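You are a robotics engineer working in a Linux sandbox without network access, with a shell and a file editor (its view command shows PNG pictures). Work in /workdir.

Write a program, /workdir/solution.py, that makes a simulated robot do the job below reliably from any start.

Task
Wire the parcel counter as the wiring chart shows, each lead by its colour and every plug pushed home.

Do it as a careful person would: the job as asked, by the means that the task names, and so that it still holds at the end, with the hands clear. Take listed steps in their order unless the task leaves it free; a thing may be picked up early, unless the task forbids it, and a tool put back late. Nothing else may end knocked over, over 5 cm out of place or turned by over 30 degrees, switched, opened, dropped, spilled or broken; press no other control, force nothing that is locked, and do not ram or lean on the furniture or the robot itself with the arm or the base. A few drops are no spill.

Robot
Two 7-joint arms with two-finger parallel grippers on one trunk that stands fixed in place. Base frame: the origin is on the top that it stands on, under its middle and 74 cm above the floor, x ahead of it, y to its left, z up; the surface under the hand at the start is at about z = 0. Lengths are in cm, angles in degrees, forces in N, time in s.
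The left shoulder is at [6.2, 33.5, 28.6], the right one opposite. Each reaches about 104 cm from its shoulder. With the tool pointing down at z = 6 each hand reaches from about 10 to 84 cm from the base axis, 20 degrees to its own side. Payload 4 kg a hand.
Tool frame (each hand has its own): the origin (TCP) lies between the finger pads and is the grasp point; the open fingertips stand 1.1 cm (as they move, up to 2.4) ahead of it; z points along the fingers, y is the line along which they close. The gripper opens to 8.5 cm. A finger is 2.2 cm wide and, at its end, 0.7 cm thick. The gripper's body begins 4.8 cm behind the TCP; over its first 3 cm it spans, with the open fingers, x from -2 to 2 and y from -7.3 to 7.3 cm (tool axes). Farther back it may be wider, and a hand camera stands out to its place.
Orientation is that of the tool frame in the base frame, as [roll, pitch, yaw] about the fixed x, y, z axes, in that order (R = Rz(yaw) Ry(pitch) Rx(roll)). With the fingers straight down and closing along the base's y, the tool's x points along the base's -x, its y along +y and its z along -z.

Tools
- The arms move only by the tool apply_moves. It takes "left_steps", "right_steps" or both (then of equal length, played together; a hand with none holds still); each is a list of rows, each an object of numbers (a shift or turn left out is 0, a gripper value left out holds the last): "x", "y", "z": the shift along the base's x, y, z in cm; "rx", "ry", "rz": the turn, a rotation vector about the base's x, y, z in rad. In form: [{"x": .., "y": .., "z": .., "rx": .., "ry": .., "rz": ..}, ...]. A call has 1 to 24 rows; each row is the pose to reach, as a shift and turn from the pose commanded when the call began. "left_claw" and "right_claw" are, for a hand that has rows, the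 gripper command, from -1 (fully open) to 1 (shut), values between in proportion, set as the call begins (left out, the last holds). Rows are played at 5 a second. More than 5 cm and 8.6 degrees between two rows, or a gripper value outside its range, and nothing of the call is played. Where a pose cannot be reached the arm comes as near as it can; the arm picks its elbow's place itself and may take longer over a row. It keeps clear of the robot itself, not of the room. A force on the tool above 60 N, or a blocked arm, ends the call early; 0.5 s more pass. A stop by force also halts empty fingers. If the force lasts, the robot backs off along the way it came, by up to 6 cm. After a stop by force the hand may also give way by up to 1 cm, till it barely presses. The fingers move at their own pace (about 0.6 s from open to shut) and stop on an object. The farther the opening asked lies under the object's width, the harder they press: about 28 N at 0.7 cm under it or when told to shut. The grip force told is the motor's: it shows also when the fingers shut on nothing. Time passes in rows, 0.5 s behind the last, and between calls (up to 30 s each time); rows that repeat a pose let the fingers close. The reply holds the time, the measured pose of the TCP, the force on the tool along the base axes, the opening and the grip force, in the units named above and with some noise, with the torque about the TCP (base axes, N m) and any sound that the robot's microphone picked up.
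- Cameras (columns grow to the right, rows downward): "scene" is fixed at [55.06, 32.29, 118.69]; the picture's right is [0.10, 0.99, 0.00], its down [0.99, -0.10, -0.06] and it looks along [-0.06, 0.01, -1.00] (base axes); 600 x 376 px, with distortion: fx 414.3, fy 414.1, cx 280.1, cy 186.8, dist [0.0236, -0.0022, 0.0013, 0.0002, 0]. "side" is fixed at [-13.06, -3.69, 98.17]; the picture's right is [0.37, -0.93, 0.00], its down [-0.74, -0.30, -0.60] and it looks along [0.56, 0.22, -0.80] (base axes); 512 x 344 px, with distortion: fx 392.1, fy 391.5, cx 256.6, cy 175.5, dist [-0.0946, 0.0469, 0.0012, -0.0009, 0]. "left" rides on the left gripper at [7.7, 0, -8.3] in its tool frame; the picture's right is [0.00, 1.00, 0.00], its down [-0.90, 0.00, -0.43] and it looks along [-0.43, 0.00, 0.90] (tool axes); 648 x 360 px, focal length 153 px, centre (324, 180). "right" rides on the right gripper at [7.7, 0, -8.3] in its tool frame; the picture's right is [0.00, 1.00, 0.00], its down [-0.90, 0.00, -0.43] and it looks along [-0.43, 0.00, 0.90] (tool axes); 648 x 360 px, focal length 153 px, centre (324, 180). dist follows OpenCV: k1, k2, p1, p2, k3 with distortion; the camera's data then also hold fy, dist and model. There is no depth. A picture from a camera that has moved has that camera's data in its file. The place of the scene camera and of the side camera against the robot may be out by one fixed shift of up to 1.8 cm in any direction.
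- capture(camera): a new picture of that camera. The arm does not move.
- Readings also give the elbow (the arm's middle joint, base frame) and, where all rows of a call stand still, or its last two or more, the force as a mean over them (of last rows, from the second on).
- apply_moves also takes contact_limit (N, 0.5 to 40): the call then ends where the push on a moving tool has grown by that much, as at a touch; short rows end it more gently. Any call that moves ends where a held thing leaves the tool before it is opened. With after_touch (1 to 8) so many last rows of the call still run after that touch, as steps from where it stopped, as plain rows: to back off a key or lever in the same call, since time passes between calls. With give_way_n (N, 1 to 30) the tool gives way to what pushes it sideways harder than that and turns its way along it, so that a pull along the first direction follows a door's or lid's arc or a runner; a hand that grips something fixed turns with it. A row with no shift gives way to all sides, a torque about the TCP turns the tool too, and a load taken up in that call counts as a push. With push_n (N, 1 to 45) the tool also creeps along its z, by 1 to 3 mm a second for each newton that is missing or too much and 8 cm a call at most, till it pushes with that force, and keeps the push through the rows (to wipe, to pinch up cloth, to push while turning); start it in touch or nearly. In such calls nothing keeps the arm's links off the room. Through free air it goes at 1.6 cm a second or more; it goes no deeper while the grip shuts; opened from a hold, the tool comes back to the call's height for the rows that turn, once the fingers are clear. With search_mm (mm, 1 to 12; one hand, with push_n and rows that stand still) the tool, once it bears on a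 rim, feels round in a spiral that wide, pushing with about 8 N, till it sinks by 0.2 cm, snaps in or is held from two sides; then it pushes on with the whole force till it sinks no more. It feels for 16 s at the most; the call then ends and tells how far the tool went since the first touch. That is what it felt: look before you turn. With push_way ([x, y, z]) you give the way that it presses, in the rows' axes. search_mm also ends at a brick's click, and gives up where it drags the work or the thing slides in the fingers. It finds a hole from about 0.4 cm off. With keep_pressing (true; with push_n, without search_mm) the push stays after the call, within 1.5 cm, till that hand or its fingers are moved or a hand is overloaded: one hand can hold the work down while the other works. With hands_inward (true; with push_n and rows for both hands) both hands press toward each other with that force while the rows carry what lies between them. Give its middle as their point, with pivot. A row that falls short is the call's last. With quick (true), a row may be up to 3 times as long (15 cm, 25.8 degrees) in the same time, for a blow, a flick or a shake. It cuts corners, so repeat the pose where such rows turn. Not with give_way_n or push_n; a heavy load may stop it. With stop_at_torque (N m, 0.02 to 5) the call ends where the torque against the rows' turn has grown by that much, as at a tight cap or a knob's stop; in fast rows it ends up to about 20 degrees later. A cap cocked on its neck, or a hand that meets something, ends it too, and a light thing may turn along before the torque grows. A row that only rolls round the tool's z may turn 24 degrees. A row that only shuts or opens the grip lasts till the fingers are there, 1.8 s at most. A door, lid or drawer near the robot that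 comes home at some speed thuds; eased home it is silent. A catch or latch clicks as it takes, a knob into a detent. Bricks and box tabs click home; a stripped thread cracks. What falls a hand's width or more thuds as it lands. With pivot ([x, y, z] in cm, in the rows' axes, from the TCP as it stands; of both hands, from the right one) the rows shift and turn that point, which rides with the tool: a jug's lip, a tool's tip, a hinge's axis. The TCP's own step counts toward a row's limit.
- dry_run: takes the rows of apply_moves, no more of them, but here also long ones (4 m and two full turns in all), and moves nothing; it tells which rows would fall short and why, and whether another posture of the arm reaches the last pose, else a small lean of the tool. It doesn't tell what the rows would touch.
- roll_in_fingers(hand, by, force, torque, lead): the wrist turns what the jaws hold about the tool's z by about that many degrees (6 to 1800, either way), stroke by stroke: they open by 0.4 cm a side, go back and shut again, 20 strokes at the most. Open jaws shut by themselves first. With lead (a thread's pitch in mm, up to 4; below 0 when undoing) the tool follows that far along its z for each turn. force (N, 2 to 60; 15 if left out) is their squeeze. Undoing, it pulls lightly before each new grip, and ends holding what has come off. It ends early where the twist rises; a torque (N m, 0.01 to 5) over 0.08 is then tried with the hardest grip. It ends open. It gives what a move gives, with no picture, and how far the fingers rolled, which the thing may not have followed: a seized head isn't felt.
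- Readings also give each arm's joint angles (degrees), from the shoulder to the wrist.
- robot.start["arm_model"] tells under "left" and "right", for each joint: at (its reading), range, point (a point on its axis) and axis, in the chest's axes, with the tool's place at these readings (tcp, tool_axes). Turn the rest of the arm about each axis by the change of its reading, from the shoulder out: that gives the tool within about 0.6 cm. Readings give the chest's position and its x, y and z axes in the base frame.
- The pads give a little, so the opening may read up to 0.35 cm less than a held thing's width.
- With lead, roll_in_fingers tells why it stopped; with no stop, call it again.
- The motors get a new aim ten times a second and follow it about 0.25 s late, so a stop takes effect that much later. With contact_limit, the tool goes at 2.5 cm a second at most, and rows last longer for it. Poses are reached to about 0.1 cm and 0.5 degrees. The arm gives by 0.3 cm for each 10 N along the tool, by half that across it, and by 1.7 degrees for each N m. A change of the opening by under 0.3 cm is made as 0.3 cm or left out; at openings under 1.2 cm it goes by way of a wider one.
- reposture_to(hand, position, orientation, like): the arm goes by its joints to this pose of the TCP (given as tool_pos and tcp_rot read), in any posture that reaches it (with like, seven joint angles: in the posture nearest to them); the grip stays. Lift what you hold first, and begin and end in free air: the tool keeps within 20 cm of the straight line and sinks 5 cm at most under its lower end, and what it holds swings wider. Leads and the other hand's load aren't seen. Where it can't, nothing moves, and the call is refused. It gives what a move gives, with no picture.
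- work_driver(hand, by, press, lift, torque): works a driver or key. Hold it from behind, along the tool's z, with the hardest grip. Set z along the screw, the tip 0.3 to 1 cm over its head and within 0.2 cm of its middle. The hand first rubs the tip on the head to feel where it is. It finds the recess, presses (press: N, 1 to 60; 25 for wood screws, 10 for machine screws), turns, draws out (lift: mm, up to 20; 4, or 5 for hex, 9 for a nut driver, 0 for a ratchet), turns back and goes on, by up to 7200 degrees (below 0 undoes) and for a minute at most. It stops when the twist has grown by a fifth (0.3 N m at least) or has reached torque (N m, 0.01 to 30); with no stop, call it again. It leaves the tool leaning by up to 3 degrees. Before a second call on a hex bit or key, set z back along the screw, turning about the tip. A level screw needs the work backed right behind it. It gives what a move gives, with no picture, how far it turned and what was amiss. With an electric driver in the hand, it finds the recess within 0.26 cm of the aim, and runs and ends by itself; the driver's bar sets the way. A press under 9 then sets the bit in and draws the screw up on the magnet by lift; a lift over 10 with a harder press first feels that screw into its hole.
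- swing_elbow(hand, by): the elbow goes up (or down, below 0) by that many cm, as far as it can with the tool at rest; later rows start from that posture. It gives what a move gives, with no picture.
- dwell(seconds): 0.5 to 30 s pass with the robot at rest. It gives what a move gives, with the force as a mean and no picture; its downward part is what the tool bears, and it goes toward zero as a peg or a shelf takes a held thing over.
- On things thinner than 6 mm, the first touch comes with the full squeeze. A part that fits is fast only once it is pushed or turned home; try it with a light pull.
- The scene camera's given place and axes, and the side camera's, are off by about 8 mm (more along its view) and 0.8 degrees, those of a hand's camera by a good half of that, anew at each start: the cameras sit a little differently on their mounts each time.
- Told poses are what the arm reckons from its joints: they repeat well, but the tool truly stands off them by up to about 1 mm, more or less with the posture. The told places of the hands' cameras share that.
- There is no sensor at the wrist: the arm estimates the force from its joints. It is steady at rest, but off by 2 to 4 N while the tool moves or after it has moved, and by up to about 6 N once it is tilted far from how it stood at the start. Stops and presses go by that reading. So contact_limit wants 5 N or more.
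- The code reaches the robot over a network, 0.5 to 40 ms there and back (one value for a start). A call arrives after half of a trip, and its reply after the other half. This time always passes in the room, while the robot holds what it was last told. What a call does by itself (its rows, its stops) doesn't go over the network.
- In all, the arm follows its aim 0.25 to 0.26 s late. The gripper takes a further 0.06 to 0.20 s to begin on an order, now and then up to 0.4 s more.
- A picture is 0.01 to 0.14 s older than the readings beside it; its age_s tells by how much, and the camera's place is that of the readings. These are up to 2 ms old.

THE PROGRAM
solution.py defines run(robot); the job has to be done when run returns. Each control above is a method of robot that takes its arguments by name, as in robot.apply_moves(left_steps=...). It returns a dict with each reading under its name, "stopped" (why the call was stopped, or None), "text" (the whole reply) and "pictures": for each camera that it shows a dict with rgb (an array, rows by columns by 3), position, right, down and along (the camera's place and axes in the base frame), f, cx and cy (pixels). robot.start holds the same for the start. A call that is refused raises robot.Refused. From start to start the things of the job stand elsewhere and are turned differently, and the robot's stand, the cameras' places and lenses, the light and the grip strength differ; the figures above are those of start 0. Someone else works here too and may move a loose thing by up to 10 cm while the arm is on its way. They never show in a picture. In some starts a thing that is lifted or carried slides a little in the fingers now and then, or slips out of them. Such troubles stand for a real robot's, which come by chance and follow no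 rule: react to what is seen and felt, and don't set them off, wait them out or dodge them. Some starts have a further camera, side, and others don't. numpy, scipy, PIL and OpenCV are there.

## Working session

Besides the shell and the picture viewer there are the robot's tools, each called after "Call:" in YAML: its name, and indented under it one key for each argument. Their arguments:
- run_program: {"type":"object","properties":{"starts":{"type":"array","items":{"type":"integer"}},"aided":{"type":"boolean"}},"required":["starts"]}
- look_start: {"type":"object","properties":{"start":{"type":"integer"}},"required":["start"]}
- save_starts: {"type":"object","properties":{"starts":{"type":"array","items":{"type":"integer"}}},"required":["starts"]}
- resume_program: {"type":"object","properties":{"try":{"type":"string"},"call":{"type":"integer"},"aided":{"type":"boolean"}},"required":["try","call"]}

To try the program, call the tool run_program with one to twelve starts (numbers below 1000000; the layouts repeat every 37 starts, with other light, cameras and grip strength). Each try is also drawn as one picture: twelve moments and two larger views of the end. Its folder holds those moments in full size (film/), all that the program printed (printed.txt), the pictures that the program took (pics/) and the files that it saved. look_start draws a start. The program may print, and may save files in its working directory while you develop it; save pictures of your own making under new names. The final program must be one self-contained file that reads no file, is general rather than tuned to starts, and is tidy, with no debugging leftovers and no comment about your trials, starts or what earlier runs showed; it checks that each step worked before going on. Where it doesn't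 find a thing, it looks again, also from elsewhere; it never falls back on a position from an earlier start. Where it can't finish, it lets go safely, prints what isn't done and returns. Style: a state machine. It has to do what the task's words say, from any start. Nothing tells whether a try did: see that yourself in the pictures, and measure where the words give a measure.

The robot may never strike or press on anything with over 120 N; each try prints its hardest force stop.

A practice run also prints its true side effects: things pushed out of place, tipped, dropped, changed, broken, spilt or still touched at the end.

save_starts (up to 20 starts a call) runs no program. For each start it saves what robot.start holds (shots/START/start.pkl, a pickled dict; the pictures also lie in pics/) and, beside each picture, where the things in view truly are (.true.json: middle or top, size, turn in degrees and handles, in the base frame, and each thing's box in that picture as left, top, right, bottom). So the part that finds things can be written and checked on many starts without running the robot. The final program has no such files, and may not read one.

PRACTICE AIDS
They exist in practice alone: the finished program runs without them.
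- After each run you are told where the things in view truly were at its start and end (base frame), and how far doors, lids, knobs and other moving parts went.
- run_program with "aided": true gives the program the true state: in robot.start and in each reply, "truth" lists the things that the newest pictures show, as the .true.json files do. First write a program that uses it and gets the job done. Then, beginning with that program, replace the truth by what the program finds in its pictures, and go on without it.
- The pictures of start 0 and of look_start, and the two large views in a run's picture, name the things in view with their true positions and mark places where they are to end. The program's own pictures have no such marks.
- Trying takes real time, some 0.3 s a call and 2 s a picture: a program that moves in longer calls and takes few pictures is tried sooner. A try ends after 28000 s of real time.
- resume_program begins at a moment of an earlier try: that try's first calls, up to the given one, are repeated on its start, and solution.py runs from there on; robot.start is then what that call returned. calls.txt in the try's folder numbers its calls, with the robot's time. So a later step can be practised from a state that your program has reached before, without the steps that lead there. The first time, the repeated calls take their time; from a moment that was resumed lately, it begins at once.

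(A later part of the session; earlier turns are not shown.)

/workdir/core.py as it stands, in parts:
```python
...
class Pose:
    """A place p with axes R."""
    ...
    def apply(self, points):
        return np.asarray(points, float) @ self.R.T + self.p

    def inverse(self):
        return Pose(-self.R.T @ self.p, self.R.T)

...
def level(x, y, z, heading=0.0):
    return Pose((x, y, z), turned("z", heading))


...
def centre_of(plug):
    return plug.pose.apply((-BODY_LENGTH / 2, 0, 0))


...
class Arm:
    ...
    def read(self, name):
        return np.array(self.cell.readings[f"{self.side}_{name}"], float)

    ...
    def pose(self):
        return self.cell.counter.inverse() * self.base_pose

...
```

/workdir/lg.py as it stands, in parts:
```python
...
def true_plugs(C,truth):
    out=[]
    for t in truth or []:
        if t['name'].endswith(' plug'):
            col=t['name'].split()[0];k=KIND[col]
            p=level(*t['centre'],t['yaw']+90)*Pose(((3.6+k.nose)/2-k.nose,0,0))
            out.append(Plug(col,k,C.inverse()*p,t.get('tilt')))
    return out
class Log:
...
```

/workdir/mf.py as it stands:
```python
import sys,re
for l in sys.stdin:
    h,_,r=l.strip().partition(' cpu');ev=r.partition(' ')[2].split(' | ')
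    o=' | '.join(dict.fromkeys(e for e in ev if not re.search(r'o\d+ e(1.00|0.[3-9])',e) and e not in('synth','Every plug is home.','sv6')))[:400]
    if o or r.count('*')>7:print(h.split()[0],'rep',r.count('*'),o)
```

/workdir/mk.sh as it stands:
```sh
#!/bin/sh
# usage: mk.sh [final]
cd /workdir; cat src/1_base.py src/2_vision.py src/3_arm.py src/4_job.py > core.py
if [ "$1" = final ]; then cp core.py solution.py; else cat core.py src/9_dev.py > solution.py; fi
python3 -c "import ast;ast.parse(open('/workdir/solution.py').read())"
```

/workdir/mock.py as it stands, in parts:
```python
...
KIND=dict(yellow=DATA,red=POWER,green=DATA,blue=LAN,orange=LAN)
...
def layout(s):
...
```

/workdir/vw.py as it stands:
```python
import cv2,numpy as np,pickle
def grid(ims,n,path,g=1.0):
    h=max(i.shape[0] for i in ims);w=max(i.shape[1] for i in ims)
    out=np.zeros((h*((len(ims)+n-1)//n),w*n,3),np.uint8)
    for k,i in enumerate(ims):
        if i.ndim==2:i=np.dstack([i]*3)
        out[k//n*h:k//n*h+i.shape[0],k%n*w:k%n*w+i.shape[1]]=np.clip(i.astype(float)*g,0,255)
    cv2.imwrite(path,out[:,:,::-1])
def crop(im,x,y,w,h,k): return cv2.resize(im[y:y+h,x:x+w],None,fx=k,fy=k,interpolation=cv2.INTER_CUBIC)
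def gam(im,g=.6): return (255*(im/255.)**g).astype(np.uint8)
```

View /workdir/v/a.png

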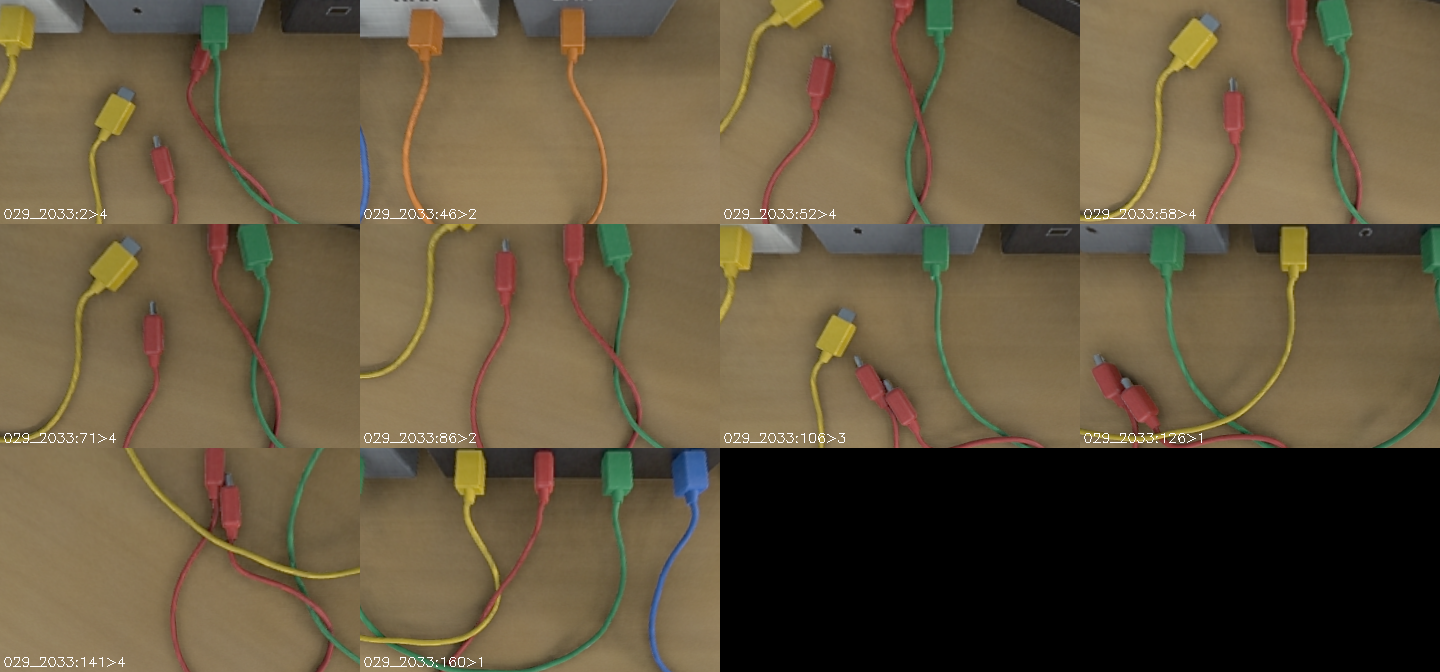

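```bash
cd /workdir && ls runs/029_start2033/pics | head -5; python3 lg.py 029_2033 60 72 | cut -c1-150; python3 - <<'E'
from lg import *
L=Log('029_2033')
for i in (61,71,86,106):
    e=L.log[i];C=Pose(*e['job']['counter'])
    print(i,[(p.colour,centre_of(p).round(1).tolist(),round(p.pose.heading)) for p in true_plugs(C,e['reply'].get('truth')) if p.colour in('red','green')])
E
```

```text
305_left.json
305_left.png
308_left.json
308_left.png
311_left.json
60 l inspect_plug 4 apply {'left_steps': 6, 'left_claw': 0.48} [-4.06 18.06  7.98] h15 F [ 0. -0.  0.] 2.16   
61 l inspect_plug 4 captu {}
63 l plan_drag 4 apply {'left_steps': 4} [-7.15 17.07  6.74] h14 F [ 0. -1. -1.] 2.16   
64 l tow_plug 4 apply {'left_steps': 9, 'contact_limit': 9} [-7.21 17.11  2.7 ] h14 F [0. 2. 1.] 2.16   
65 l tow_plug 4 apply {'left_steps': 4, 'left_claw': 1.0} [-7.21 17.1   2.7 ] h14 F [0. 1. 1.] 0.27   
66 l tow_plug 4 apply {'left_steps': 8, 'contact_limit': 6} [-12.04  15.91   3.15] h14 F [ 0.  0. -1.] 0.27   
67 l let_go 4 apply {'left_steps': 4, 'left_claw': 0.48} [-12.02  15.9    3.14] h14 F [-0.  0. -1.] 2.16   
68 l let_go 4 apply {'left_steps': 6} [-12.92  15.67   8.54] h14 F [ 1.  1. -1.] 2.16   
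70 l choose_plug 4 apply {'left_steps': 6, 'left_claw': 0.29} [-8.07 14.55 20.06] h-0 F [ 0. -1. -1.] 2.96   
71 l choose_plug 4 captu {}
61 [('red', [-10.9, 20.6, 0.7], 16), ('red', [-3.0, 18.2, 0.7], 15), ('green', [-3.2, 15.4, 0.6], 28), ('green', [-1.3, -2.5, 3.0], 0)]
71 [('red', [-10.9, 20.6, 0.7], 16), ('red', [-7.7, 16.6, 0.7], 17), ('green', [-6.6, 14.1, 0.6], 30), ('green', [-1.3, -2.5, 3.0], 0)]
86 [('red', [-11.1, 20.4, 0.7], 26), ('red', [-14.8, 16.7, 0.7], 35), ('green', [-9.9, 12.8, 0.6], 38), ('green', [-1.3, -2.5, 3.0], 0)]
106 [('red', [-10.7, 21.6, 0.7], 31), ('red', [-12.5, 19.3, 0.8], 33), ('green', [-1.3, 16.8, 3.0], 0), ('green', [-1.3, -2.5, 3.0], 0)]
```

```bash
cd /workdir && ./mk.sh && cat mall.sh fin.py && timeout 560 python3 mock.py 2 7 13 20 2>&1 | python3 mf.py | tail
```

```text
cd /workdir;(python3 mock.py $(seq 0 18) > m1.txt & python3 mock.py $(seq 19 36) > m2.txt; wait); cat m1.txt m2.txt | python3 mf.py
from lg import *
R=[d.split('/')[1].replace('start','') for p in sys.argv[1:] for d in sorted(glob.glob('runs/%s*'%p))]
for r in R:
    L=Log(r);C=Pose(*L.log[-1]['job']['counter']);last={}
    for e in L.log:
        for p in true_plugs(C,e.get('reply',{}).get('truth')):
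            for s,S in enumerate(SOCKETS):
                if p.colour==WIRING[s] and np.linalg.norm(p.pose.apply((-1.3,0,0))-seat_of(S).apply((-1.3,0,0)))<1.5:last[s]=(e['i'],p.pose.apply((-1.3,0,0))-seat_of(S).apply((-1.3,0,0)),p.pose.heading,p.fit)
    odd=[(s,)+last[s] if s in last else (s,'none') for s in range(10) if s not in last or abs(last[s][1]).max()>.16 or abs(last[s][2])>2 or abs(last[s][3]-90)>2]
    d={}
    for n in L.notes[:-1]:a,b=n.split(' ',1);d.setdefault(b[:90] if 'File' not in b else b,[]).append(a.strip('[]'))
    print('==',r,odd,'; '.join('[%s] %s'%(','.join(v[:6]),k) for k,v in d.items()))
2 rep 4 sv5
7 rep 3 sv5
20 rep 13 sv5 | raked | plan_drag: no way was found to take the red plug | grip_plug: the green plug sits badly in the fingers (opening 1.6 cm) | Not done, no plug is home in: terminal PRINTER, terminal LAN
```

```bash
cd /workdir && cat mock.py mf.py; timeout 560 python3 mock.py 20v 2>&1 | cut -c1-170 | tail -60
```

```text
import core,pickle,json,glob,time,sys,os,traceback
from core import *
np.set_printoptions(precision=2,suppress=True,linewidth=190)
KIND=dict(yellow=DATA,red=POWER,green=DATA,blue=LAN,orange=LAN)
NAMES=dict(y='yellow',r='red',g='green',b='blue',o='orange')
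real_find=core.find_counter
def layout(s):
    f=f'shots/{s}/layout.pkl'
    d=pickle.load(open(f'shots/{s}/start.pkl','rb'))
    if not os.path.exists(f):
        C=real_find([View(p,told_camera(p)) for p in d['pictures'].values()]);P=[]
        for g in glob.glob(f'shots/{s}/pics/*.true.json'):
            for t in json.load(open(g))['things']:
                if t['name'].endswith(' plug'):
                    col=t['name'].split()[0];k=KIND[col];p=level(*t['centre'],t['yaw']+90)*Pose(((3.6+k.nose)/2-k.nose,0,0))
                    if all(np.linalg.norm(p.p-q[1])>.5 for q in P):P.append((col,p.p,p.R))
        pickle.dump(((C.p,C.R),P),open(f,'wb'))
    C,P=pickle.load(open(f,'rb'))
    C=Pose(*C);k=0
    if C.heading<-20:
        k=round((C.p[0]+C.p[1]-86.3)/7.07);T=level(58.3+3.535*k,28+3.535*k,0,-45);k=float(os.environ.get('K',0))*3.535
        if np.linalg.norm(T.p-C.p)>3.3 or abs(C.heading+45)>4.1:print('ROUGH',s,C.p,C.heading)
        C=T.moved(k,k)
    else:
        T=level(41.4,0.9 if C.p[1]>-9 else -19.1,0,0)
        if np.linalg.norm(T.p-C.p)>2:print('ROUGH',s,C.p,C.heading)
        C=T
    return d,C,[[c,Pose(p,R).moved(k,k)] for c,p,R in P]
class Mock:
    class Refused(Exception):pass
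    def __init__(s,n):
        s.start,s.C,s.plugs=layout(n);s.r=dict(s.start);s.cell=Cell(s);s.arms={a.side:a for a in s.cell.arms};s.held={};s.t=0;s.n=Counter();s.ev=[];s.home=set();s.worst=[1,'']
        for i,c in enumerate(KIND):
            have=[p for k,p in s.plugs if k==c]
            if not have: have=[s.C*level(-10,34-17*i,KIND[c].height/2)];s.plugs.append([c,have[0]]);s.ev.append('synth')
            if len(have)==1:s.plugs.append([c,have[0]*Pose((0,-5.5,0))]);s.ev.append('synth')
    def set(s,side,q):
        pts,_,R=s.arms[side].forward(q);s.r=dict(s.r);s.r[side+'_joint angles']=q[0].tolist();s.r[side+'_tool_pos']=pts[0,-1].tolist();s.r[side+'_tcp_rot']=Rotation.from_matrix(R[0]).as_euler('xyz',degrees=True).tolist();s.cell.readings=s.r
        if side in s.held:i,h=s.held[side];s.plugs[i][1]=s.arms[side].pose*h
    def apply_moves(s,**k):
        s.n['move']+=1;side='left' if 'left_steps' in k else 'right';a=s.arms[side];p0=a.pose;rows=k[side+'_steps'];s.r['text']='';s.r['stopped']=None
        if not 1<=len(rows)<=24: raise s.Refused('rows %d'%len(rows))
        if side+'_claw' in k:
            g=(1-k[side+'_claw'])*8.5/2
            if g>.5:s.held.pop(side,None)
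            else:
                for i,(c,p) in enumerate(s.plugs):
                    if np.linalg.norm(p.apply((-1.5,0,0))-p0.apply((0,0,2)))<2.2:s.held[side]=(i,p0.inverse()*p);g=KIND[c].width
            s.r[side+'_finger_gap']=g
        last=p0
        for r in rows:
            p=Pose(p0.p+(r['x'],r['y'],r['z']),Rotation.from_rotvec((r['rx'],r['ry'],r['rz'])).as_matrix()@p0.R)
            d,w=last.way_to(p);last=p
            if np.linalg.norm(d)>5 or np.linalg.norm(w)>.15:raise s.Refused('long row')
            q,ok=a.solve(a.posture,p,5);lo,hi=a.model['range'].T
            if (q<lo).any() or (q>hi).any():w='LIM%s@'%(np.flatnonzero((q<lo)|(q>hi))+1)+'>'.join('%s'%f.name[:7] for f in traceback.extract_stack()[3:-2]);s.ev+=[w]*(s.ev[-1:]!=[w]);q=np.clip(q,lo,hi)
            o=a.pose;s.set(side,q);s.t+=.2
            if abs(s.r[side+'_finger_gap']-.8)<.01 and o.p[2]<3.5 and abs(a.pose.p[2]-o.p[2])<.05:
                for pl in s.plugs:
                    if np.linalg.norm(pl[1].apply((-1.4,0,0))-o.apply((0,0,2.4)))<4:pl[1]=pl[1].moved(*(a.pose.p-o.p)[:2]);s.ev+=['raked']*(s.ev[-1]!='raked')
            if side in s.held and k.get('contact_limit',0)>20 and (s.C.inverse()*s.plugs[s.held[side][0]][1]).p[0]>0:s.r['text']='heard: snap';s.home.add(s.held[side][0]);s.r['stopped']='x';break
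        s.t+=.5;return s.r
    def reposture_to(s,hand,position,orientation,like):
        s.n['rep']+=1;q,ok=s.arms[hand].solve(np.array([like]),Pose(position,turned('xyz',orientation)),9);s.set(hand,q);s.t+=2;return s.r
    def dry_run(s,**k):s.n['dry']+=1;return dict(text='')
    def capture(s,camera):
        s.n['pic']+=1;c=s.arms[camera].pose*CAMERA_MOUNT
        return dict(pictures={camera:dict(rgb=np.tile(WOOD,(360,648,1)),position=c.p,right=c.R[:,0],down=c.R[:,1],along=c.R[:,2],f=153,cx=324,cy=180)})
def test(n,verbose=False):
    m=Mock(n);Ci=m.C.inverse()
    core.find_counter=lambda v:m.C;core.mount_error=lambda *a:Pose();core.counter_error=lambda v:(m.ev.append('sv%d'%len(v)),Pose())[1]
    core.chart_colours=lambda v:dict(zip(SOCKETS,[NAMES[c] for c in 'yrgyrgbboo']))
    def vis(v,p):
        px=v.project(p.p);return 0<px[0]<647 and 0<px[1]<359 and abs(p.p[1]-v.camera.p[1])<1.2*v.camera.p[2]
    core.loose_plugs=lambda v,c,k,f,lf=0:[Plug(c,k,Ci*p,1) for i,(cc,p) in enumerate(m.plugs) if cc==c and i not in m.home and vis(v,Ci*p) and values_at(v.unhidden(),v.project((Ci*p).apply((-1.4,0,0)))[None])[0]>0]
    def fp(v,c,k,g,f):
        p=min([Ci*p for cc,p in m.plugs if cc==c],key=lambda p:np.linalg.norm(p.p-g.p));return Plug(c,k,p,float(np.linalg.norm(p.p-g.p)<1))
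    core.fit_plug=fp
    core.View.share=lambda s,c:np.zeros((360,648),np.float32)
    core.print=lambda *a:m.ev.append(' '.join(map(str,a)))
    if not hasattr(Arm,'_begin'):Arm._begin=Arm.begin
    def begin(a,plan,gap=None):
        st=[f.name for f in traceback.extract_stack() if f.name in vars(Job) or f.name=='park'][-1]
        if verbose or plan.ease<.5 or plan.postures or (st=='go_over' and plan.option):m.ev.append('%s:%s%s o%d e%.2f%s'%(a.side[0].upper(),st[:6],SOCKETS.index(job.socket) if job.socket else '',plan.option,plan.ease,'*'*bool(plan.postures)))
        a._begin(plan,gap)
    Arm.begin=begin
    t0=time.time();job=Job(m)
    try:job.run()
    except Exception:m.ev.append(traceback.format_exc()[-700:])
    print(n,m.C.p[:2].round(),round(m.C.heading),dict(m.n),'t%.0f cpu%.0f'%(m.t,time.time()-t0),' | '.join(m.ev)[:None if verbose else 900],flush=True)
if __name__=='__main__':
    for n in sys.argv[1:]:test(int(n.strip('v')),'v' in n)
import sys,re
for l in sys.stdin:
    h,_,r=l.strip().partition(' cpu');ev=r.partition(' ')[2].split(' | ')
    o=' | '.join(dict.fromkeys(e for e in ev if not re.search(r'o\d+ e(1.00|0.[3-9])',e) and e not in('synth','Every plug is home.','sv6')))[:400]
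    if o or r.count('*')>7:print(h.split()[0],'rep',r.count('*'),o)
20 [62. 32.] -45 {'dry': 194, 'move': 470, 'pic': 157, 'rep': 55} t978 cpu24 L:calibr o5 e0.65 | L:survey o1 e0.68 | L:survey o1 e0.98 | L:survey o0 e0.96 | L:survey o0 e
```

```bash
cd /workdir && python3 - <<'E'
s=open('mock.py').read()
s=s.replace('''                for i,(c,p) in enumerate(s.plugs):
                    if np.linalg.norm(p.apply((-1.5,0,0))-p0.apply((0,0,2)))<2.2:s.held[side]=(i,p0.inverse()*p);g=KIND[c].width
''','''                for x in (-5.3,-1.5):
                    d=[np.linalg.norm(p.apply((x,0,0))-p0.apply((0,0,2))) for c,p in s.plugs];i=int(np.argmin(d));c,p=s.plugs[i]
                    if d[i]<2:s.held[side]=(i,p0.inverse()*p);g=KIND[c].width if x>-2 else .3
                if g==.3:s.ev.append('towed')
''').replace("            if g>.5:s.held.pop(side,None)","            if g>.5:\n                if side in s.held and s.held[side][0] not in s.home:pl=s.plugs[s.held[side][0]];pl[1]=level(*pl[1].p[:2],KIND[pl[0]].height/2,pl[1].heading)\n                s.held.pop(side,None)")
open('mock.py','w').write(s)
E
timeout 560 python3 mock.py 20v 2>&1 | tr '|' '\n' | grep -v -e survey -e check_ -e choose | tr '\n' '|' | cut -c1-2500; python3 - <<'E'
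from mock import *
d,C,P=layout(20)
print(C.inverse().p)
for c,p in P:q=C.inverse()*p;print(c,q.apply((-1.4,0,0)).round(1),round(q.heading))
E
```

```text
20 [62. 32.] -45 {'dry': 72, 'move': 158, 'pic': 79, 'rep': 7} t298 cpu7 L:calibr o5 e0.65 | sv5 | L:read_c o0 e1.00 | L:inspec6 o0 e1.00 | L:go_ove6 o0 e0.95 | L:inspec7 o0 e1.00 | L:go_ove7 o1 e0.65 | L:inspec8 o17 e0.69 | L:go_ove8 o0 e1.00* | L:inspec9 o0 e1.00 | L:go_ove9 o0 e1.00 | L:inspec4 o12 e0.72 | L:go_ove4 o0 e1.00* | L:inspec5 o0 e1.00 | L:go_ove5 o0 e1.00 | towed | L:inspec6 o0 e1.00 | L:go_ove6 o0 e1.00 | L:inspec1 o0 e1.00 | L:go_ove1 o0 e1.00 | L:inspec2 o0 e1.00 | L:go_ove2 o0 e1.00 | L:inspec5 o0 e1.00 | L:go_ove5 o0 e1.00 | L:inspec3 o0 e1.00 | L:go_ove3 o0 e1.00 | L:inspec0 o8 e1.00 | L:go_ove0 o5 e0.09 | L:finish9 o0 e1.00 | Every plug is home.|
[-21.43 -66.02   0.  ]
yellow [-13.9  31.2   0.6] -9
yellow [-14.8  25.6   0.6] -9
red [-8.9 18.6  0.7] -24
red [-11.2  13.5   0.7] -24
green [-6.5 -2.4  0.6] -23
green [-8.7 -7.5  0.6] -23
blue [ -5.7 -19.7   0.7] -30
blue [ -8.4 -24.5   0.7] -30
orange [ -7.5 -32.8   0.7] -5
orange [ -8.2 -38.4   0.7] -5
```

```bash
cd /workdir && sh mall.sh
```

```text
0 rep 4 towed
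1 rep 3 sv5
2 rep 4 sv5
3 rep 3 sv5
4 rep 3 sv5
5 rep 10 
7 rep 3 sv5
9 rep 1 sv5
11 rep 4 sv5 | towed
12 rep 3 sv5
16 rep 2 sv5
18 rep 7 raked
19 rep 4 sv5 | towed | raked
20 rep 3 sv5 | towed | L:go_ove0 o5 e0.09
23 rep 7 sv5 | raked
25 rep 1 sv5
26 rep 4 sv5
27 rep 1 sv5
28 rep 7 sv5
29 rep 5 sv5
30 rep 6 sv5 | L:go_ove0 o1 e0.16
31 rep 5 sv5
32 rep 4 sv5
33 rep 5 sv5 | towed | raked
34 rep 5 L:go_ove0 o3 e0.11
35 rep 2 sv5 | L:go_ove0 o1 e0.26
```

Call:
run_program:
  starts: [2109,2120,2128,2129,2142,2127,2132,2139,2143,2114,2137,2118]
  aided: true

```text
start 2109: the program ran to its end; ended at 340 s after 308 calls; force stops 0; side effects: none; picture: runs/030_start2109/film.png
truly, at the start (base frame, cm): yellow lead middle [58.1, 58.8, 0.4]; yellow plug middle [68.2, 54.6, 0.6], turned -125.0 degrees; yellow plug middle [64.7, 50.2, 0.6], turned -128.0 degrees; red lead middle [51.8, 51.6, 0.3]; red plug middle [60.2, 44.7, 0.7], turned -146.0 degrees; red plug middle [55.6, 41.4, 0.7], turned -145.0 degrees; green lead middle [40.8, 39.3, 0.4]; green plug middle [49.9, 33.6, 0.6], turned -134.0 degrees; green plug middle [46.0, 29.7, 0.6], turned -135.0 degrees; blue lead middle [34.2, 36.6, 0.3]; blue plug middle [40.0, 27.2, 0.7], turned -162.0 degrees; blue plug middle [34.7, 25.7, 0.7], turned -163.0 degrees; orange lead middle [19.0, 18.0, 0.3]; orange plug middle [24.3, 8.4, 0.7], turned -166.0 degrees; orange plug middle [18.9, 7.0, 0.7], turned -165.0 degrees
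truly, at the end (base frame, cm): yellow lead middle [60.9, 45.9, 1.5]; yellow plug middle [75.8, 47.3, 3.0], turned -135.0 degrees; yellow plug middle [59.4, 30.9, 3.0], turned -135.0 degrees; red lead middle [55.7, 41.2, 1.2]; red plug middle [69.6, 41.1, 3.0], turned -135.0 degrees; red plug middle [55.7, 27.2, 3.0], turned -135.0 degrees; green lead middle [50.8, 35.8, 1.6]; green plug middle [65.6, 37.1, 3.0], turned -135.0 degrees; green plug middle [52.0, 23.5, 3.0], turned -135.0 degrees; blue lead middle [38.8, 24.6, 1.4]; blue plug middle [48.5, 19.7, 3.0], turned -135.0 degrees; blue plug middle [41.7, 13.0, 3.0], turned -135.0 degrees; orange lead middle [26.3, 12.5, 1.3]; orange plug middle [37.2, 8.5, 3.0], turned -135.0 degrees; orange plug middle [29.9, 1.2, 3.0], turned -135.0 degrees
2 notes; [308] Every plug is home. (672 s real)

start 2120: the program ran to its end; ended at 377 s after 325 calls; force stops 0; side effects: none; picture: runs/030_start2120/film.png
truly, at the start (base frame, cm): yellow lead middle [63.9, 67.3, 0.3]; yellow plug middle [72.3, 60.5, 0.6], turned -144.0 degrees; yellow plug middle [67.8, 57.2, 0.6], turned -144.0 degrees; red lead middle [59.5, 55.3, 0.3]; red plug middle [67.0, 47.4, 0.7], turned -152.0 degrees; red plug middle [62.1, 44.8, 0.7], turned -152.0 degrees; green lead middle [47.6, 44.9, 0.3]; green plug middle [53.1, 35.6, 0.6], turned -164.0 degrees; green plug middle [47.8, 34.1, 0.6], turned -164.0 degrees; blue lead middle [31.1, 23.1, 0.3]; blue plug middle [41.7, 20.0, 0.7], turned -121.0 degrees; blue plug middle [38.8, 15.2, 0.7], turned -121.0 degrees; orange lead middle [15.6, 10.5, 0.3]; orange plug middle [26.5, 12.0, 0.7], turned -97.0 degrees; orange plug middle [25.9, 6.5, 0.7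], turned -97.0 degrees
truly, at the end (base frame, cm): yellow lead middle [64.5, 49.4, 1.5]; yellow plug middle [79.3, 50.8, 3.0], turned -135.0 degrees; yellow plug middle [62.9, 34.4, 3.0], turned -135.0 degrees; red lead middle [59.4, 44.9, 1.2]; red plug middle [73.2, 44.6, 3.0], turned -135.0 degrees; red plug middle [59.2, 30.7, 3.0], turned -135.0 degrees; green lead middle [55.3, 40.8, 1.4]; green plug middle [69.2, 40.7, 3.0], turned -135.0 degrees; green plug middle [55.6, 27.1, 3.0], turned -135.0 degrees; blue lead middle [41.2, 27.4, 1.3]; blue plug middle [52.0, 23.2, 3.0], turned -135.0 degrees; blue plug middle [45.3, 16.5, 3.0], turned -135.0 degrees; orange lead middle [29.8, 16.0, 1.3]; orange plug middle [40.8, 12.0, 3.0], turned -135.0 degrees; orange plug middle [33.5, 4.7, 3.0], turned -135.0 degrees
3 notes; [325] Every plug is home. (684 s real)

start 2128: the program ran to its end; ended at 389 s after 334 calls; force stops 0; side effects: none; picture: runs/030_start2128/film.png
truly, at the start (base frame, cm): yellow lead middle [71.5, 65.1, 0.3]; yellow plug middle [78.8, 57.2, 0.6], turned -153.0 degrees; yellow plug middle [73.9, 54.6, 0.6], turned -153.0 degrees; red lead middle [59.7, 49.6, 0.3]; red plug middle [64.8, 40.1, 0.7], turned -167.0 degrees; red plug middle [59.3, 38.8, 0.7], turned -167.0 degrees; green lead middle [43.8, 39.4, 0.3]; green plug middle [51.9, 32.2, 0.6], turned -146.0 degrees; green plug middle [47.3, 29.1, 0.6], turned -146.0 degrees; blue lead middle [30.7, 23.0, 0.3]; blue plug middle [40.4, 17.9, 0.7], turned -132.0 degrees; blue plug middle [36.7, 13.7, 0.7], turned -132.0 degrees; orange lead middle [15.7, 19.8, 0.3]; orange plug middle [25.6, 15.1, 0.7], turned -130.0 degrees; orange plug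 middle [22.0, 10.8, 0.7], turned -130.0 degrees
truly, at the end (base frame, cm): yellow lead middle [64.1, 49.0, 1.4]; yellow plug middle [79.3, 50.8, 3.0], turned -135.0 degrees; yellow plug middle [62.9, 34.4, 3.0], turned -135.0 degrees; red lead middle [59.2, 44.7, 1.2]; red plug middle [73.2, 44.6, 3.0], turned -135.0 degrees; red plug middle [59.2, 30.7, 3.0], turned -135.0 degrees; green lead middle [55.9, 41.5, 1.3]; green plug middle [69.2, 40.7, 3.0], turned -135.0 degrees; green plug middle [55.5, 27.1, 2.9], turned -135.0 degrees; blue lead middle [40.9, 27.1, 1.3]; blue plug middle [52.0, 23.2, 3.0], turned -135.0 degrees; blue plug middle [45.3, 16.5, 3.0], turned -135.0 degrees; orange lead middle [29.9, 16.0, 1.3]; orange plug middle [40.8, 12.0, 3.0], turned -135.0 degrees; orange plug middle [33.5, 4.7, 3.0], turned -135.0 degrees
3 notes; [334] Every plug is home. (715 s real)

start 2129: the program ran to its end; ended at 358 s after 322 calls; force stops 0; side effects: none; picture: runs/030_start2129/film.png
truly, at the start (base frame, cm): yellow lead middle [65.7, 70.3, 0.3]; yellow plug middle [74.1, 63.4, 0.6], turned -144.0 degrees; yellow plug middle [69.5, 60.1, 0.6], turned -144.0 degrees; red lead middle [61.1, 59.1, 0.3]; red plug middle [68.7, 50.9, 0.7], turned -159.0 degrees; red plug middle [63.5, 48.9, 0.7], turned -159.0 degrees; green lead middle [49.1, 43.0, 0.3]; green plug middle [55.6, 34.4, 0.6], turned -158.0 degrees; green plug middle [50.4, 32.3, 0.6], turned -158.0 degrees; blue lead middle [38.6, 30.9, 0.3]; blue plug middle [44.0, 21.4, 0.7], turned -165.0 degrees; blue plug middle [38.6, 19.9, 0.7], turned -165.0 degrees; orange lead middle [24.5, 19.9, 0.3]; orange plug middle [33.5, 13.5, 0.7], turned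 -140.0 degrees; orange plug middle [29.1, 10.0, 0.7], turned -140.0 degrees
truly, at the end (base frame, cm): yellow lead middle [67.7, 52.6, 1.4]; yellow plug middle [82.8, 54.4, 3.0], turned -135.0 degrees; yellow plug middle [66.4, 38.0, 3.0], turned -135.0 degrees; red lead middle [62.4, 47.8, 1.2]; red plug middle [76.7, 48.2, 3.0], turned -135.0 degrees; red plug middle [62.8, 34.3, 3.0], turned -135.0 degrees; green lead middle [59.3, 44.9, 1.4]; green plug middle [72.7, 44.2, 3.0], turned -135.0 degrees; green plug middle [59.1, 30.6, 3.0], turned -135.0 degrees; blue lead middle [44.5, 30.7, 1.3]; blue plug middle [55.6, 26.8, 3.0], turned -135.0 degrees; blue plug middle [48.8, 20.0, 3.0], turned -135.0 degrees; orange lead middle [33.3, 19.5, 1.3]; orange plug middle [44.3, 15.5, 3.0], turned -135.0 degrees; orange plug middle [37.0, 8.2, 3.0], turned -135.0 degrees
4 notes; [322] Every plug is home. (706 s real)

start 2142: the program ran to its end; ended at 412 s after 373 calls; force stops 0; side effects: none; picture: runs/030_start2142/film.png
truly, at the start (base frame, cm): yellow lead middle [66.8, 70.5, 0.3]; yellow plug middle [73.3, 61.8, 0.6], turned -158.0 degrees; yellow plug middle [68.1, 59.8, 0.6], turned -158.0 degrees; red lead middle [50.6, 55.5, 0.3]; red plug middle [58.8, 48.4, 0.7], turned -146.0 degrees; red plug middle [54.2, 45.3, 0.7], turned -146.0 degrees; green lead middle [45.8, 45.1, 0.3]; green plug middle [53.3, 36.6, 0.6], turned -164.0 degrees; green plug middle [47.9, 35.1, 0.6], turned -164.0 degrees; blue lead middle [32.3, 24.9, 0.3]; blue plug middle [40.4, 17.5, 0.7], turned -147.0 degrees; blue plug middle [35.7, 14.5, 0.7], turned -147.0 degrees; orange lead middle [18.7, 18.9, 0.3]; orange plug middle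 [27.6, 12.5, 0.7], turned -140.0 degrees; orange plug middle [23.3, 8.9, 0.7], turned -140.0 degrees
truly, at the end (base frame, cm): yellow lead middle [64.2, 49.1, 1.5]; yellow plug middle [79.3, 50.8, 3.0], turned -135.0 degrees; yellow plug middle [62.9, 34.4, 3.0], turned -135.0 degrees; red lead middle [59.4, 44.8, 1.2]; red plug middle [73.2, 44.6, 3.0], turned -135.0 degrees; red plug middle [59.2, 30.7, 3.0], turned -135.0 degrees; green lead middle [54.6, 40.0, 1.3]; green plug middle [69.2, 40.7, 3.0], turned -135.0 degrees; green plug middle [55.6, 27.1, 3.0], turned -135.0 degrees; blue lead middle [41.4, 27.6, 1.3]; blue plug middle [52.0, 23.2, 3.0], turned -135.0 degrees; blue plug middle [45.3, 16.5, 3.0], turned -135.0 degrees; orange lead middle [29.8, 16.0, 1.3]; orange plug middle [40.8, 12.0, 3.0], turned -135.0 degrees; orange plug middle [33.5, 4.7, 3.0], turned -135.0 degrees
10 notes; [373] Every plug is home. (871 s real)

start 2127: the program ran to its end; ended at 376 s after 302 calls; force stops 0; side effects: none; picture: runs/030_start2127/film.png
truly, at the start (base frame, cm): yellow lead middle [54.5, 51.6, 0.4]; yellow plug middle [59.8, 42.1, 0.6], turned -166.0 degrees; yellow plug middle [54.4, 40.7, 0.6], turned -166.0 degrees; red lead middle [51.5, 43.0, 0.3]; red plug middle [59.2, 35.3, 0.7], turned -150.0 degrees; red plug middle [54.3, 32.5, 0.7], turned -150.0 degrees; green lead middle [35.2, 31.0, 0.3]; green plug middle [45.4, 27.3, 0.6], turned -125.0 degrees; green plug middle [42.2, 22.7, 0.6], turned -125.0 degrees; blue lead middle [16.5, 14.3, 0.3]; blue plug middle [27.4, 15.0, 0.7], turned -101.0 degrees; blue plug middle [26.4, 9.5, 0.7], turned -101.0 degrees; orange lead middle [9.2, 12.4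, 0.4]; orange plug middle [15.6, 3.4, 0.7], turned -160.0 degrees
truly, at the end (base frame, cm): yellow lead middle [50.2, 35.1, 1.5]; yellow plug middle [65.2, 36.7, 3.0], turned -135.0 degrees; yellow plug middle [48.8, 20.3, 3.0], turned -135.0 degrees; red lead middle [45.0, 30.5, 1.3]; red plug middle [59.0, 30.5, 3.0], turned -135.0 degrees; red plug middle [45.1, 16.6, 3.0], turned -135.0 degrees; green lead middle [41.2, 26.7, 1.3]; green plug middle [55.1, 26.6, 3.0], turned -135.0 degrees; green plug middle [41.4, 12.9, 3.0], turned -135.0 degrees; blue lead middle [26.8, 13.0, 1.3]; blue plug middle [37.9, 9.1, 3.0], turned -135.0 degrees; blue plug middle [31.2, 2.4, 3.0], turned -135.0 degrees; orange lead middle [15.3, 1.5, 1.3]; orange plug middle [26.6, -2.1, 3.0], turned -135.0 degrees; orange plug middle [19.3, -9.4, 3.0], turned -135.0 degrees
2 notes; [302] Every plug is home. (747 s real)

start 2132: the program ran to its end; ended at 381 s after 325 calls; force stops 0; side effects: none; picture: runs/030_start2132/film.png
truly, at the start (base frame, cm): yellow lead middle [80.1, 71.9, 0.3]; yellow plug middle [86.5, 63.2, 0.6], turned -159.0 degrees; yellow plug middle [81.3, 61.2, 0.6], turned -159.0 degrees; red lead middle [68.5, 57.9, 0.3]; red plug middle [76.6, 50.7, 0.7], turned -147.0 degrees; red plug middle [71.9, 47.6, 0.7], turned -146.0 degrees; green lead middle [52.1, 50.0, 0.3]; green plug middle [61.6, 44.8, 0.6], turned -133.0 degrees; green plug middle [57.7, 40.8, 0.6], turned -133.0 degrees; blue lead middle [42.3, 34.5, 0.3]; blue plug middle [48.4, 25.4, 0.7], turned -161.0 degrees; blue plug middle [43.1, 23.6, 0.7], turned -161.0 degrees; orange lead middle [21.2, 18.1, 0.3]; orange plug middle [32.2, 18.6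, 0.7], turned -102.0 degrees; orange plug middle [31.0, 13.2, 0.7], turned -102.0 degrees
truly, at the end (base frame, cm): yellow lead middle [67.8, 52.8, 1.4]; yellow plug middle [82.8, 54.4, 3.0], turned -135.0 degrees; yellow plug middle [66.4, 37.9, 3.0], turned -135.0 degrees; red lead middle [62.8, 48.3, 1.3]; red plug middle [76.7, 48.2, 3.0], turned -135.0 degrees; red plug middle [62.8, 34.3, 3.0], turned -135.0 degrees; green lead middle [58.7, 44.3, 1.2]; green plug middle [72.7, 44.2, 3.0], turned -135.0 degrees; green plug middle [59.1, 30.6, 3.0], turned -135.0 degrees; blue lead middle [44.9, 31.1, 1.3]; blue plug middle [55.6, 26.8, 3.0], turned -135.0 degrees; blue plug middle [48.8, 20.1, 3.0], turned -135.0 degrees; orange lead middle [33.0, 19.2, 1.3]; orange plug middle [44.3, 15.5, 3.0], turned -135.0 degrees; orange plug middle [37.0, 8.2, 3.0], turned -135.0 degrees
2 notes; [325] Every plug is home. (731 s real)

start 2139: the program ran to its end; ended at 429 s after 365 calls; force stops 0; side effects: none; picture: runs/030_start2139/film.png
truly, at the start (base frame, cm): yellow lead middle [66.4, 68.8, 0.3]; yellow plug middle [71.2, 59.1, 0.6], turned -169.0 degrees; yellow plug middle [65.7, 58.0, 0.6], turned -169.0 degrees; red lead middle [51.3, 52.2, 0.3]; red plug middle [61.1, 47.6, 0.7], turned -130.0 degrees; red plug middle [57.6, 43.3, 0.7], turned -130.0 degrees; green lead middle [44.2, 41.3, 0.3]; green plug middle [50.4, 32.5, 0.6], turned -160.0 degrees; green plug middle [45.2, 30.5, 0.6], turned -160.0 degrees; blue lead middle [31.5, 27.8, 0.3]; blue plug middle [40.5, 21.9, 0.7], turned -133.0 degrees; blue plug middle [36.7, 17.8, 0.7], turned -133.0 degrees; orange lead middle [18.5, 26.7, 0.3]; orange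 plug middle [28.3, 21.7, 0.7], turned -132.0 degrees; orange plug middle [24.5, 17.5, 0.7], turned -132.0 degrees
truly, at the end (base frame, cm): yellow lead middle [64.1, 49.1, 1.4]; yellow plug middle [79.3, 50.8, 3.0], turned -135.0 degrees; yellow plug middle [62.9, 34.4, 3.0], turned -135.0 degrees; red lead middle [59.3, 44.7, 1.2]; red plug middle [73.2, 44.6, 3.0], turned -135.0 degrees; red plug middle [59.2, 30.7, 3.0], turned -135.0 degrees; green lead middle [55.6, 41.1, 1.4]; green plug middle [69.2, 40.7, 3.0], turned -135.0 degrees; green plug middle [55.6, 27.1, 3.0], turned -135.0 degrees; blue lead middle [44.2, 28.9, 1.3]; blue plug middle [52.0, 23.3, 2.9], turned -135.0 degrees; blue plug middle [45.3, 16.5, 3.0], turned -135.0 degrees; orange lead middle [29.4, 15.6, 1.3]; orange plug middle [40.8, 12.0, 3.0], turned -135.0 degrees; orange plug middle [33.5, 4.7, 3.0], turned -135.0 degrees
8 notes; [365] Every plug is home. (913 s real)

start 2143: the program ran to its end; ended at 416 s after 387 calls; force stops 0; side effects: none; picture: runs/030_start2143/film.png
truly, at the start (base frame, cm): yellow lead middle [19.7, 36.2, 0.3]; yellow plug middle [30.1, 39.3, 0.6], turned -89.0 degrees; yellow plug middle [30.2, 33.7, 0.6], turned -89.0 degrees; red lead middle [21.3, 19.4, 0.4]; red plug middle [31.2, 23.9, 0.7], turned -80.0 degrees; red plug middle [32.1, 18.4, 0.7], turned -81.0 degrees; green lead middle [25.9, 13.5, 0.3]; green plug middle [36.4, 10.8, 0.6], turned -119.0 degrees; green plug middle [33.6, 6.0, 0.6], turned -119.0 degrees; blue lead middle [16.5, -17.6, 0.4]; blue plug middle [25.1, -11.0, 0.7], turned -64.0 degrees; blue plug middle [27.6, -16.1, 0.7], turned -66.0 degrees; orange lead middle [17.6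, -24.6, 0.4]; orange plug middle [28.6, -23.6, 0.7], turned -100.0 degrees; orange plug middle [27.5, -29.2, 0.7], turned -101.0 degrees
truly, at the end (base frame, cm): yellow lead middle [30.6, 20.2, 1.5]; yellow plug middle [40.1, 32.0, 3.0], turned -90.0 degrees; yellow plug middle [40.1, 8.8, 3.0], turned -91.0 degrees; red lead middle [30.3, 13.6, 1.3]; red plug middle [40.2, 23.3, 3.0], turned -90.0 degrees; red plug middle [40.2, 3.6, 3.0], turned -90.0 degrees; green lead middle [30.2, 7.9, 1.2]; green plug middle [40.1, 17.7, 3.0], turned -90.0 degrees; green plug middle [40.2, -1.6, 3.0], turned -90.0 degrees; blue lead middle [30.1, -13.3, 1.3]; blue plug middle [40.4, -6.8, 3.0], turned -90.0 degrees; blue plug middle [40.4, -16.3, 3.0], turned -90.0 degrees; orange lead middle [29.9, -27.0, 1.3]; orange plug middle [40.4, -22.7, 3.0], turned -90.0 degrees; orange plug middle [40.4, -33.0, 3.0], turned -90.0 degrees
5 notes; [387] Every plug is home. (832 s real)

start 2114: the program ran to its end; ended at 502 s after 396 calls; force stops 0; side effects: none; picture: runs/030_start2114/film.png
truly, at the start (base frame, cm): yellow lead middle [23.2, 22.6, 0.3]; yellow plug middle [34.0, 21.8, 0.6], turned -109.0 degrees; yellow plug middle [32.2, 16.5, 0.6], turned -109.0 degrees; red lead middle [21.8, -0.9, 0.3]; red plug middle [31.7, 3.4, 0.7], turned -81.0 degrees; red plug middle [32.6, -2.2, 0.7], turned -82.0 degrees; green lead middle [20.2, -13.6, 0.3]; green plug middle [30.4, -9.9, 0.6], turned -85.0 degrees; green plug middle [30.8, -15.5, 0.6], turned -86.0 degrees; blue lead middle [22.5, -37.6, 0.3]; blue plug middle [30.9, -30.8, 0.7], turned -64.0 degrees; blue plug middle [33.5, -35.7, 0.7], turned -66.0 degrees; orange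 lead middle [22.7, -50.5, 0.3]; orange plug middle [31.1, -43.1, 0.7], turned -61.0 degrees; orange plug middle [33.5, -48.1, 0.7], turned -64.0 degrees
truly, at the end (base frame, cm): yellow lead middle [30.7, 0.3, 1.4]; yellow plug middle [40.1, 12.0, 3.0], turned -90.0 degrees; yellow plug middle [40.1, -11.2, 3.0], turned -91.0 degrees; red lead middle [30.2, -6.7, 1.3]; red plug middle [40.2, 3.3, 3.0], turned -90.0 degrees; red plug middle [40.2, -16.4, 3.0], turned -90.0 degrees; green lead middle [30.3, -12.0, 1.3]; green plug middle [40.1, -2.3, 3.0], turned -90.0 degrees; green plug middle [40.2, -21.6, 3.0], turned -90.0 degrees; blue lead middle [29.8, -31.8, 1.3]; blue plug middle [40.4, -26.8, 3.0], turned -90.0 degrees; blue plug middle [40.4, -36.3, 3.0], turned -90.0 degrees; orange lead middle [29.8, -47.8, 1.3]; orange plug middle [40.4, -42.7, 3.0], turned -90.0 degrees; orange plug middle [40.4, -53.0, 3.0], turned -90.0 degrees
1 notes; [396] Every plug is home. (856 s real)

start 2137: the program ran to its end; ended at 352 s after 298 calls; force stops 0; side effects: none; picture: runs/030_start2137/film.png
truly, at the start (base frame, cm): yellow lead middle [65.0, 56.0, 0.3]; yellow plug middle [75.8, 55.1, 0.6], turned -110.0 degrees; yellow plug middle [73.9, 49.8, 0.6], turned -110.0 degrees; red lead middle [54.3, 48.7, 0.3]; red plug middle [64.2, 44.7, 0.7], turned -124.0 degrees; red plug middle [61.1, 40.1, 0.7], turned -126.0 degrees; green lead middle [45.2, 41.7, 0.4]; green plug middle [55.2, 37.5, 0.6], turned -127.0 degrees; green plug middle [51.7, 33.0, 0.6], turned -129.0 degrees; blue lead middle [32.4, 30.4, 0.3]; blue plug middle [42.9, 27.2, 0.7], turned -122.0 degrees; blue plug middle [39.9, 22.4, 0.7], turned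 -122.0 degrees; orange lead middle [18.0, 12.2, 0.3]; orange plug middle [28.9, 10.7, 0.7], turned -113.0 degrees; orange plug middle [26.7, 5.6, 0.7], turned -113.0 degrees
truly, at the end (base frame, cm): yellow lead middle [64.2, 49.2, 1.5]; yellow plug middle [79.3, 50.8, 3.0], turned -135.0 degrees; yellow plug middle [62.9, 34.4, 3.0], turned -135.0 degrees; red lead middle [59.2, 44.7, 1.1]; red plug middle [73.1, 44.6, 2.9], turned -135.0 degrees; red plug middle [59.2, 30.7, 3.0], turned -135.0 degrees; green lead middle [55.3, 40.8, 1.4]; green plug middle [69.2, 40.7, 3.0], turned -135.0 degrees; green plug middle [55.6, 27.1, 3.0], turned -135.0 degrees; blue lead middle [41.0, 27.1, 1.3]; blue plug middle [52.0, 23.2, 3.0], turned -135.0 degrees; blue plug middle [45.3, 16.5, 3.0], turned -135.0 degrees; orange lead middle [29.8, 16.0, 1.3]; orange plug middle [40.8, 12.0, 3.0], turned -135.0 degrees; orange plug middle [33.5, 4.7, 3.0], turned -135.0 degrees
1 notes; [298] Every plug is home. (710 s real)

start 2118: the program ran to its end; ended at 298 s after 274 calls; force stops 0; side effects: none; picture: runs/030_start2118/film.png
truly, at the start (base frame, cm): yellow lead middle [65.4, 55.3, 0.6]; yellow plug middle [76.6, 53.0, 0.6], turned -114.0 degrees; yellow plug middle [74.3, 47.9, 0.6], turned -114.0 degrees; red lead middle [61.1, 56.1, 0.3]; red plug middle [67.8, 47.5, 0.7], turned -157.0 degrees; red plug middle [62.6, 45.4, 0.7], turned -157.0 degrees; green lead middle [54.4, 50.9, 0.4]; green plug middle [59.0, 41.1, 0.6], turned -170.0 degrees; green plug middle [53.5, 40.1, 0.6], turned -169.0 degrees; blue lead middle [33.2, 32.3, 0.4]; blue plug middle [43.5, 28.7, 0.7], turned -121.0 degrees; blue plug middle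 [40.6, 24.1, 0.7], turned -125.0 degrees; orange lead middle [30.7, 25.0, 0.3]; orange plug middle [38.2, 17.0, 0.7], turned -151.0 degrees; orange plug middle [33.2, 14.3, 0.7], turned -152.0 degrees
truly, at the end (base frame, cm): yellow lead middle [64.1, 49.7, 1.6]; yellow plug middle [79.3, 50.8, 3.0], turned -135.0 degrees; yellow plug middle [62.9, 34.4, 3.0], turned -135.0 degrees; red lead middle [59.1, 44.6, 1.3]; red plug middle [73.2, 44.6, 3.0], turned -135.0 degrees; red plug middle [59.2, 30.7, 3.1], turned -135.0 degrees; green lead middle [55.3, 40.9, 1.3]; green plug middle [69.2, 40.7, 3.0], turned -135.0 degrees; green plug middle [55.6, 27.1, 3.0], turned -135.0 degrees; blue lead middle [41.0, 27.2, 1.3]; blue plug middle [52.0, 23.2, 3.0], turned -135.0 degrees; blue plug middle [45.3, 16.5, 3.0], turned -135.0 degrees; orange lead middle [29.5, 15.7, 1.3]; orange plug middle [40.8, 12.0, 3.0], turned -135.0 degrees; orange plug middle [33.5, 4.7, 3.0], turned -135.0 degrees
1 notes; [274] Every plug is home. (656 s real)
```

```bash
cd /workdir; python3 fin.py 030 | sed 's/np.float64//g; s/array//g' | cut -c1-900
```

```text
== 030_2109 [] [205] ~shift_plug 4 aside
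== 030_2114 [(5, 395, ([ 0.16, -0.01,  0.  ]), (-0.04262993967119594), 90), (6, 395, ([ 0.16, -0.01,  0.  ]), (-0.04262993967119594), 90)] 
== 030_2118 [(0, 273, ([0.19, 0.03, 0.  ]), (-0.12210202009849437), 90), (1, 273, ([0.19, 0.03, 0.  ]), (-0.12210202009849437), 89)] 
== 030_2120 [] [151] ~shift_plug 5 ; [226] ~shift_plug 4 aside
== 030_2127 [] [71] ~rake_plug 9 
== 030_2128 [(5, 333, ([-0.12, -0.06, -0.1 ]), (0.12177422119465381), 93)] [55] ~shift_plug 6 aside; [166] ~shift_plug 5 aside
== 030_2129 [(9, 321, ([0.17, 0.05, 0.  ]), (0.20671019507048932), 90)] [51] ~shift_plug 6 aside; [173] ~shift_plug 5 aside; [246] ~shift_plug 5 
== 030_2132 [] [239] ~rake_plug 3 
== 030_2137 [(0, 297, ([0.2 , 0.03, 0.  ]), (-0.09325571877679942), 90), (2, 297, ([0.17, 0.04, 0.  ]), (-0.09325571877679942), 90)] 
== 030_2139 [] [77] ~shift_plug 7 aside; [164] ~shift_plug 5 aside; [205] No snap at router LAN.; [211] The plug of router LAN is not home.; [272] ~shift_plug 5 ; [324] No snap at scale DATA.; [332] let_go: the left arm fell short of its goal
== 030_2142 [(1, 372, ([ 0.17, -0.06,  0.  ]), (-0.01661601076377717), 90)] [187] ~shift_plug 4 aside; [268,284,291,306,333] No snap at scale DATA.; [276,298,316] The plug of scale DATA is not home.
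== 030_2143 [(5, 386, ([ 0.16, -0.01, -0.  ]), (-0.027038046618556324), 90), (6, 386, ([ 0.16, -0.01, -0.  ]), (-0.027038046618556324), 90)] [66] ~shift_plug 9 ; [209] ~shift_plug 4 aside; [289] ~shift_plug 3 ; [325] ~shift_plug 0 
```

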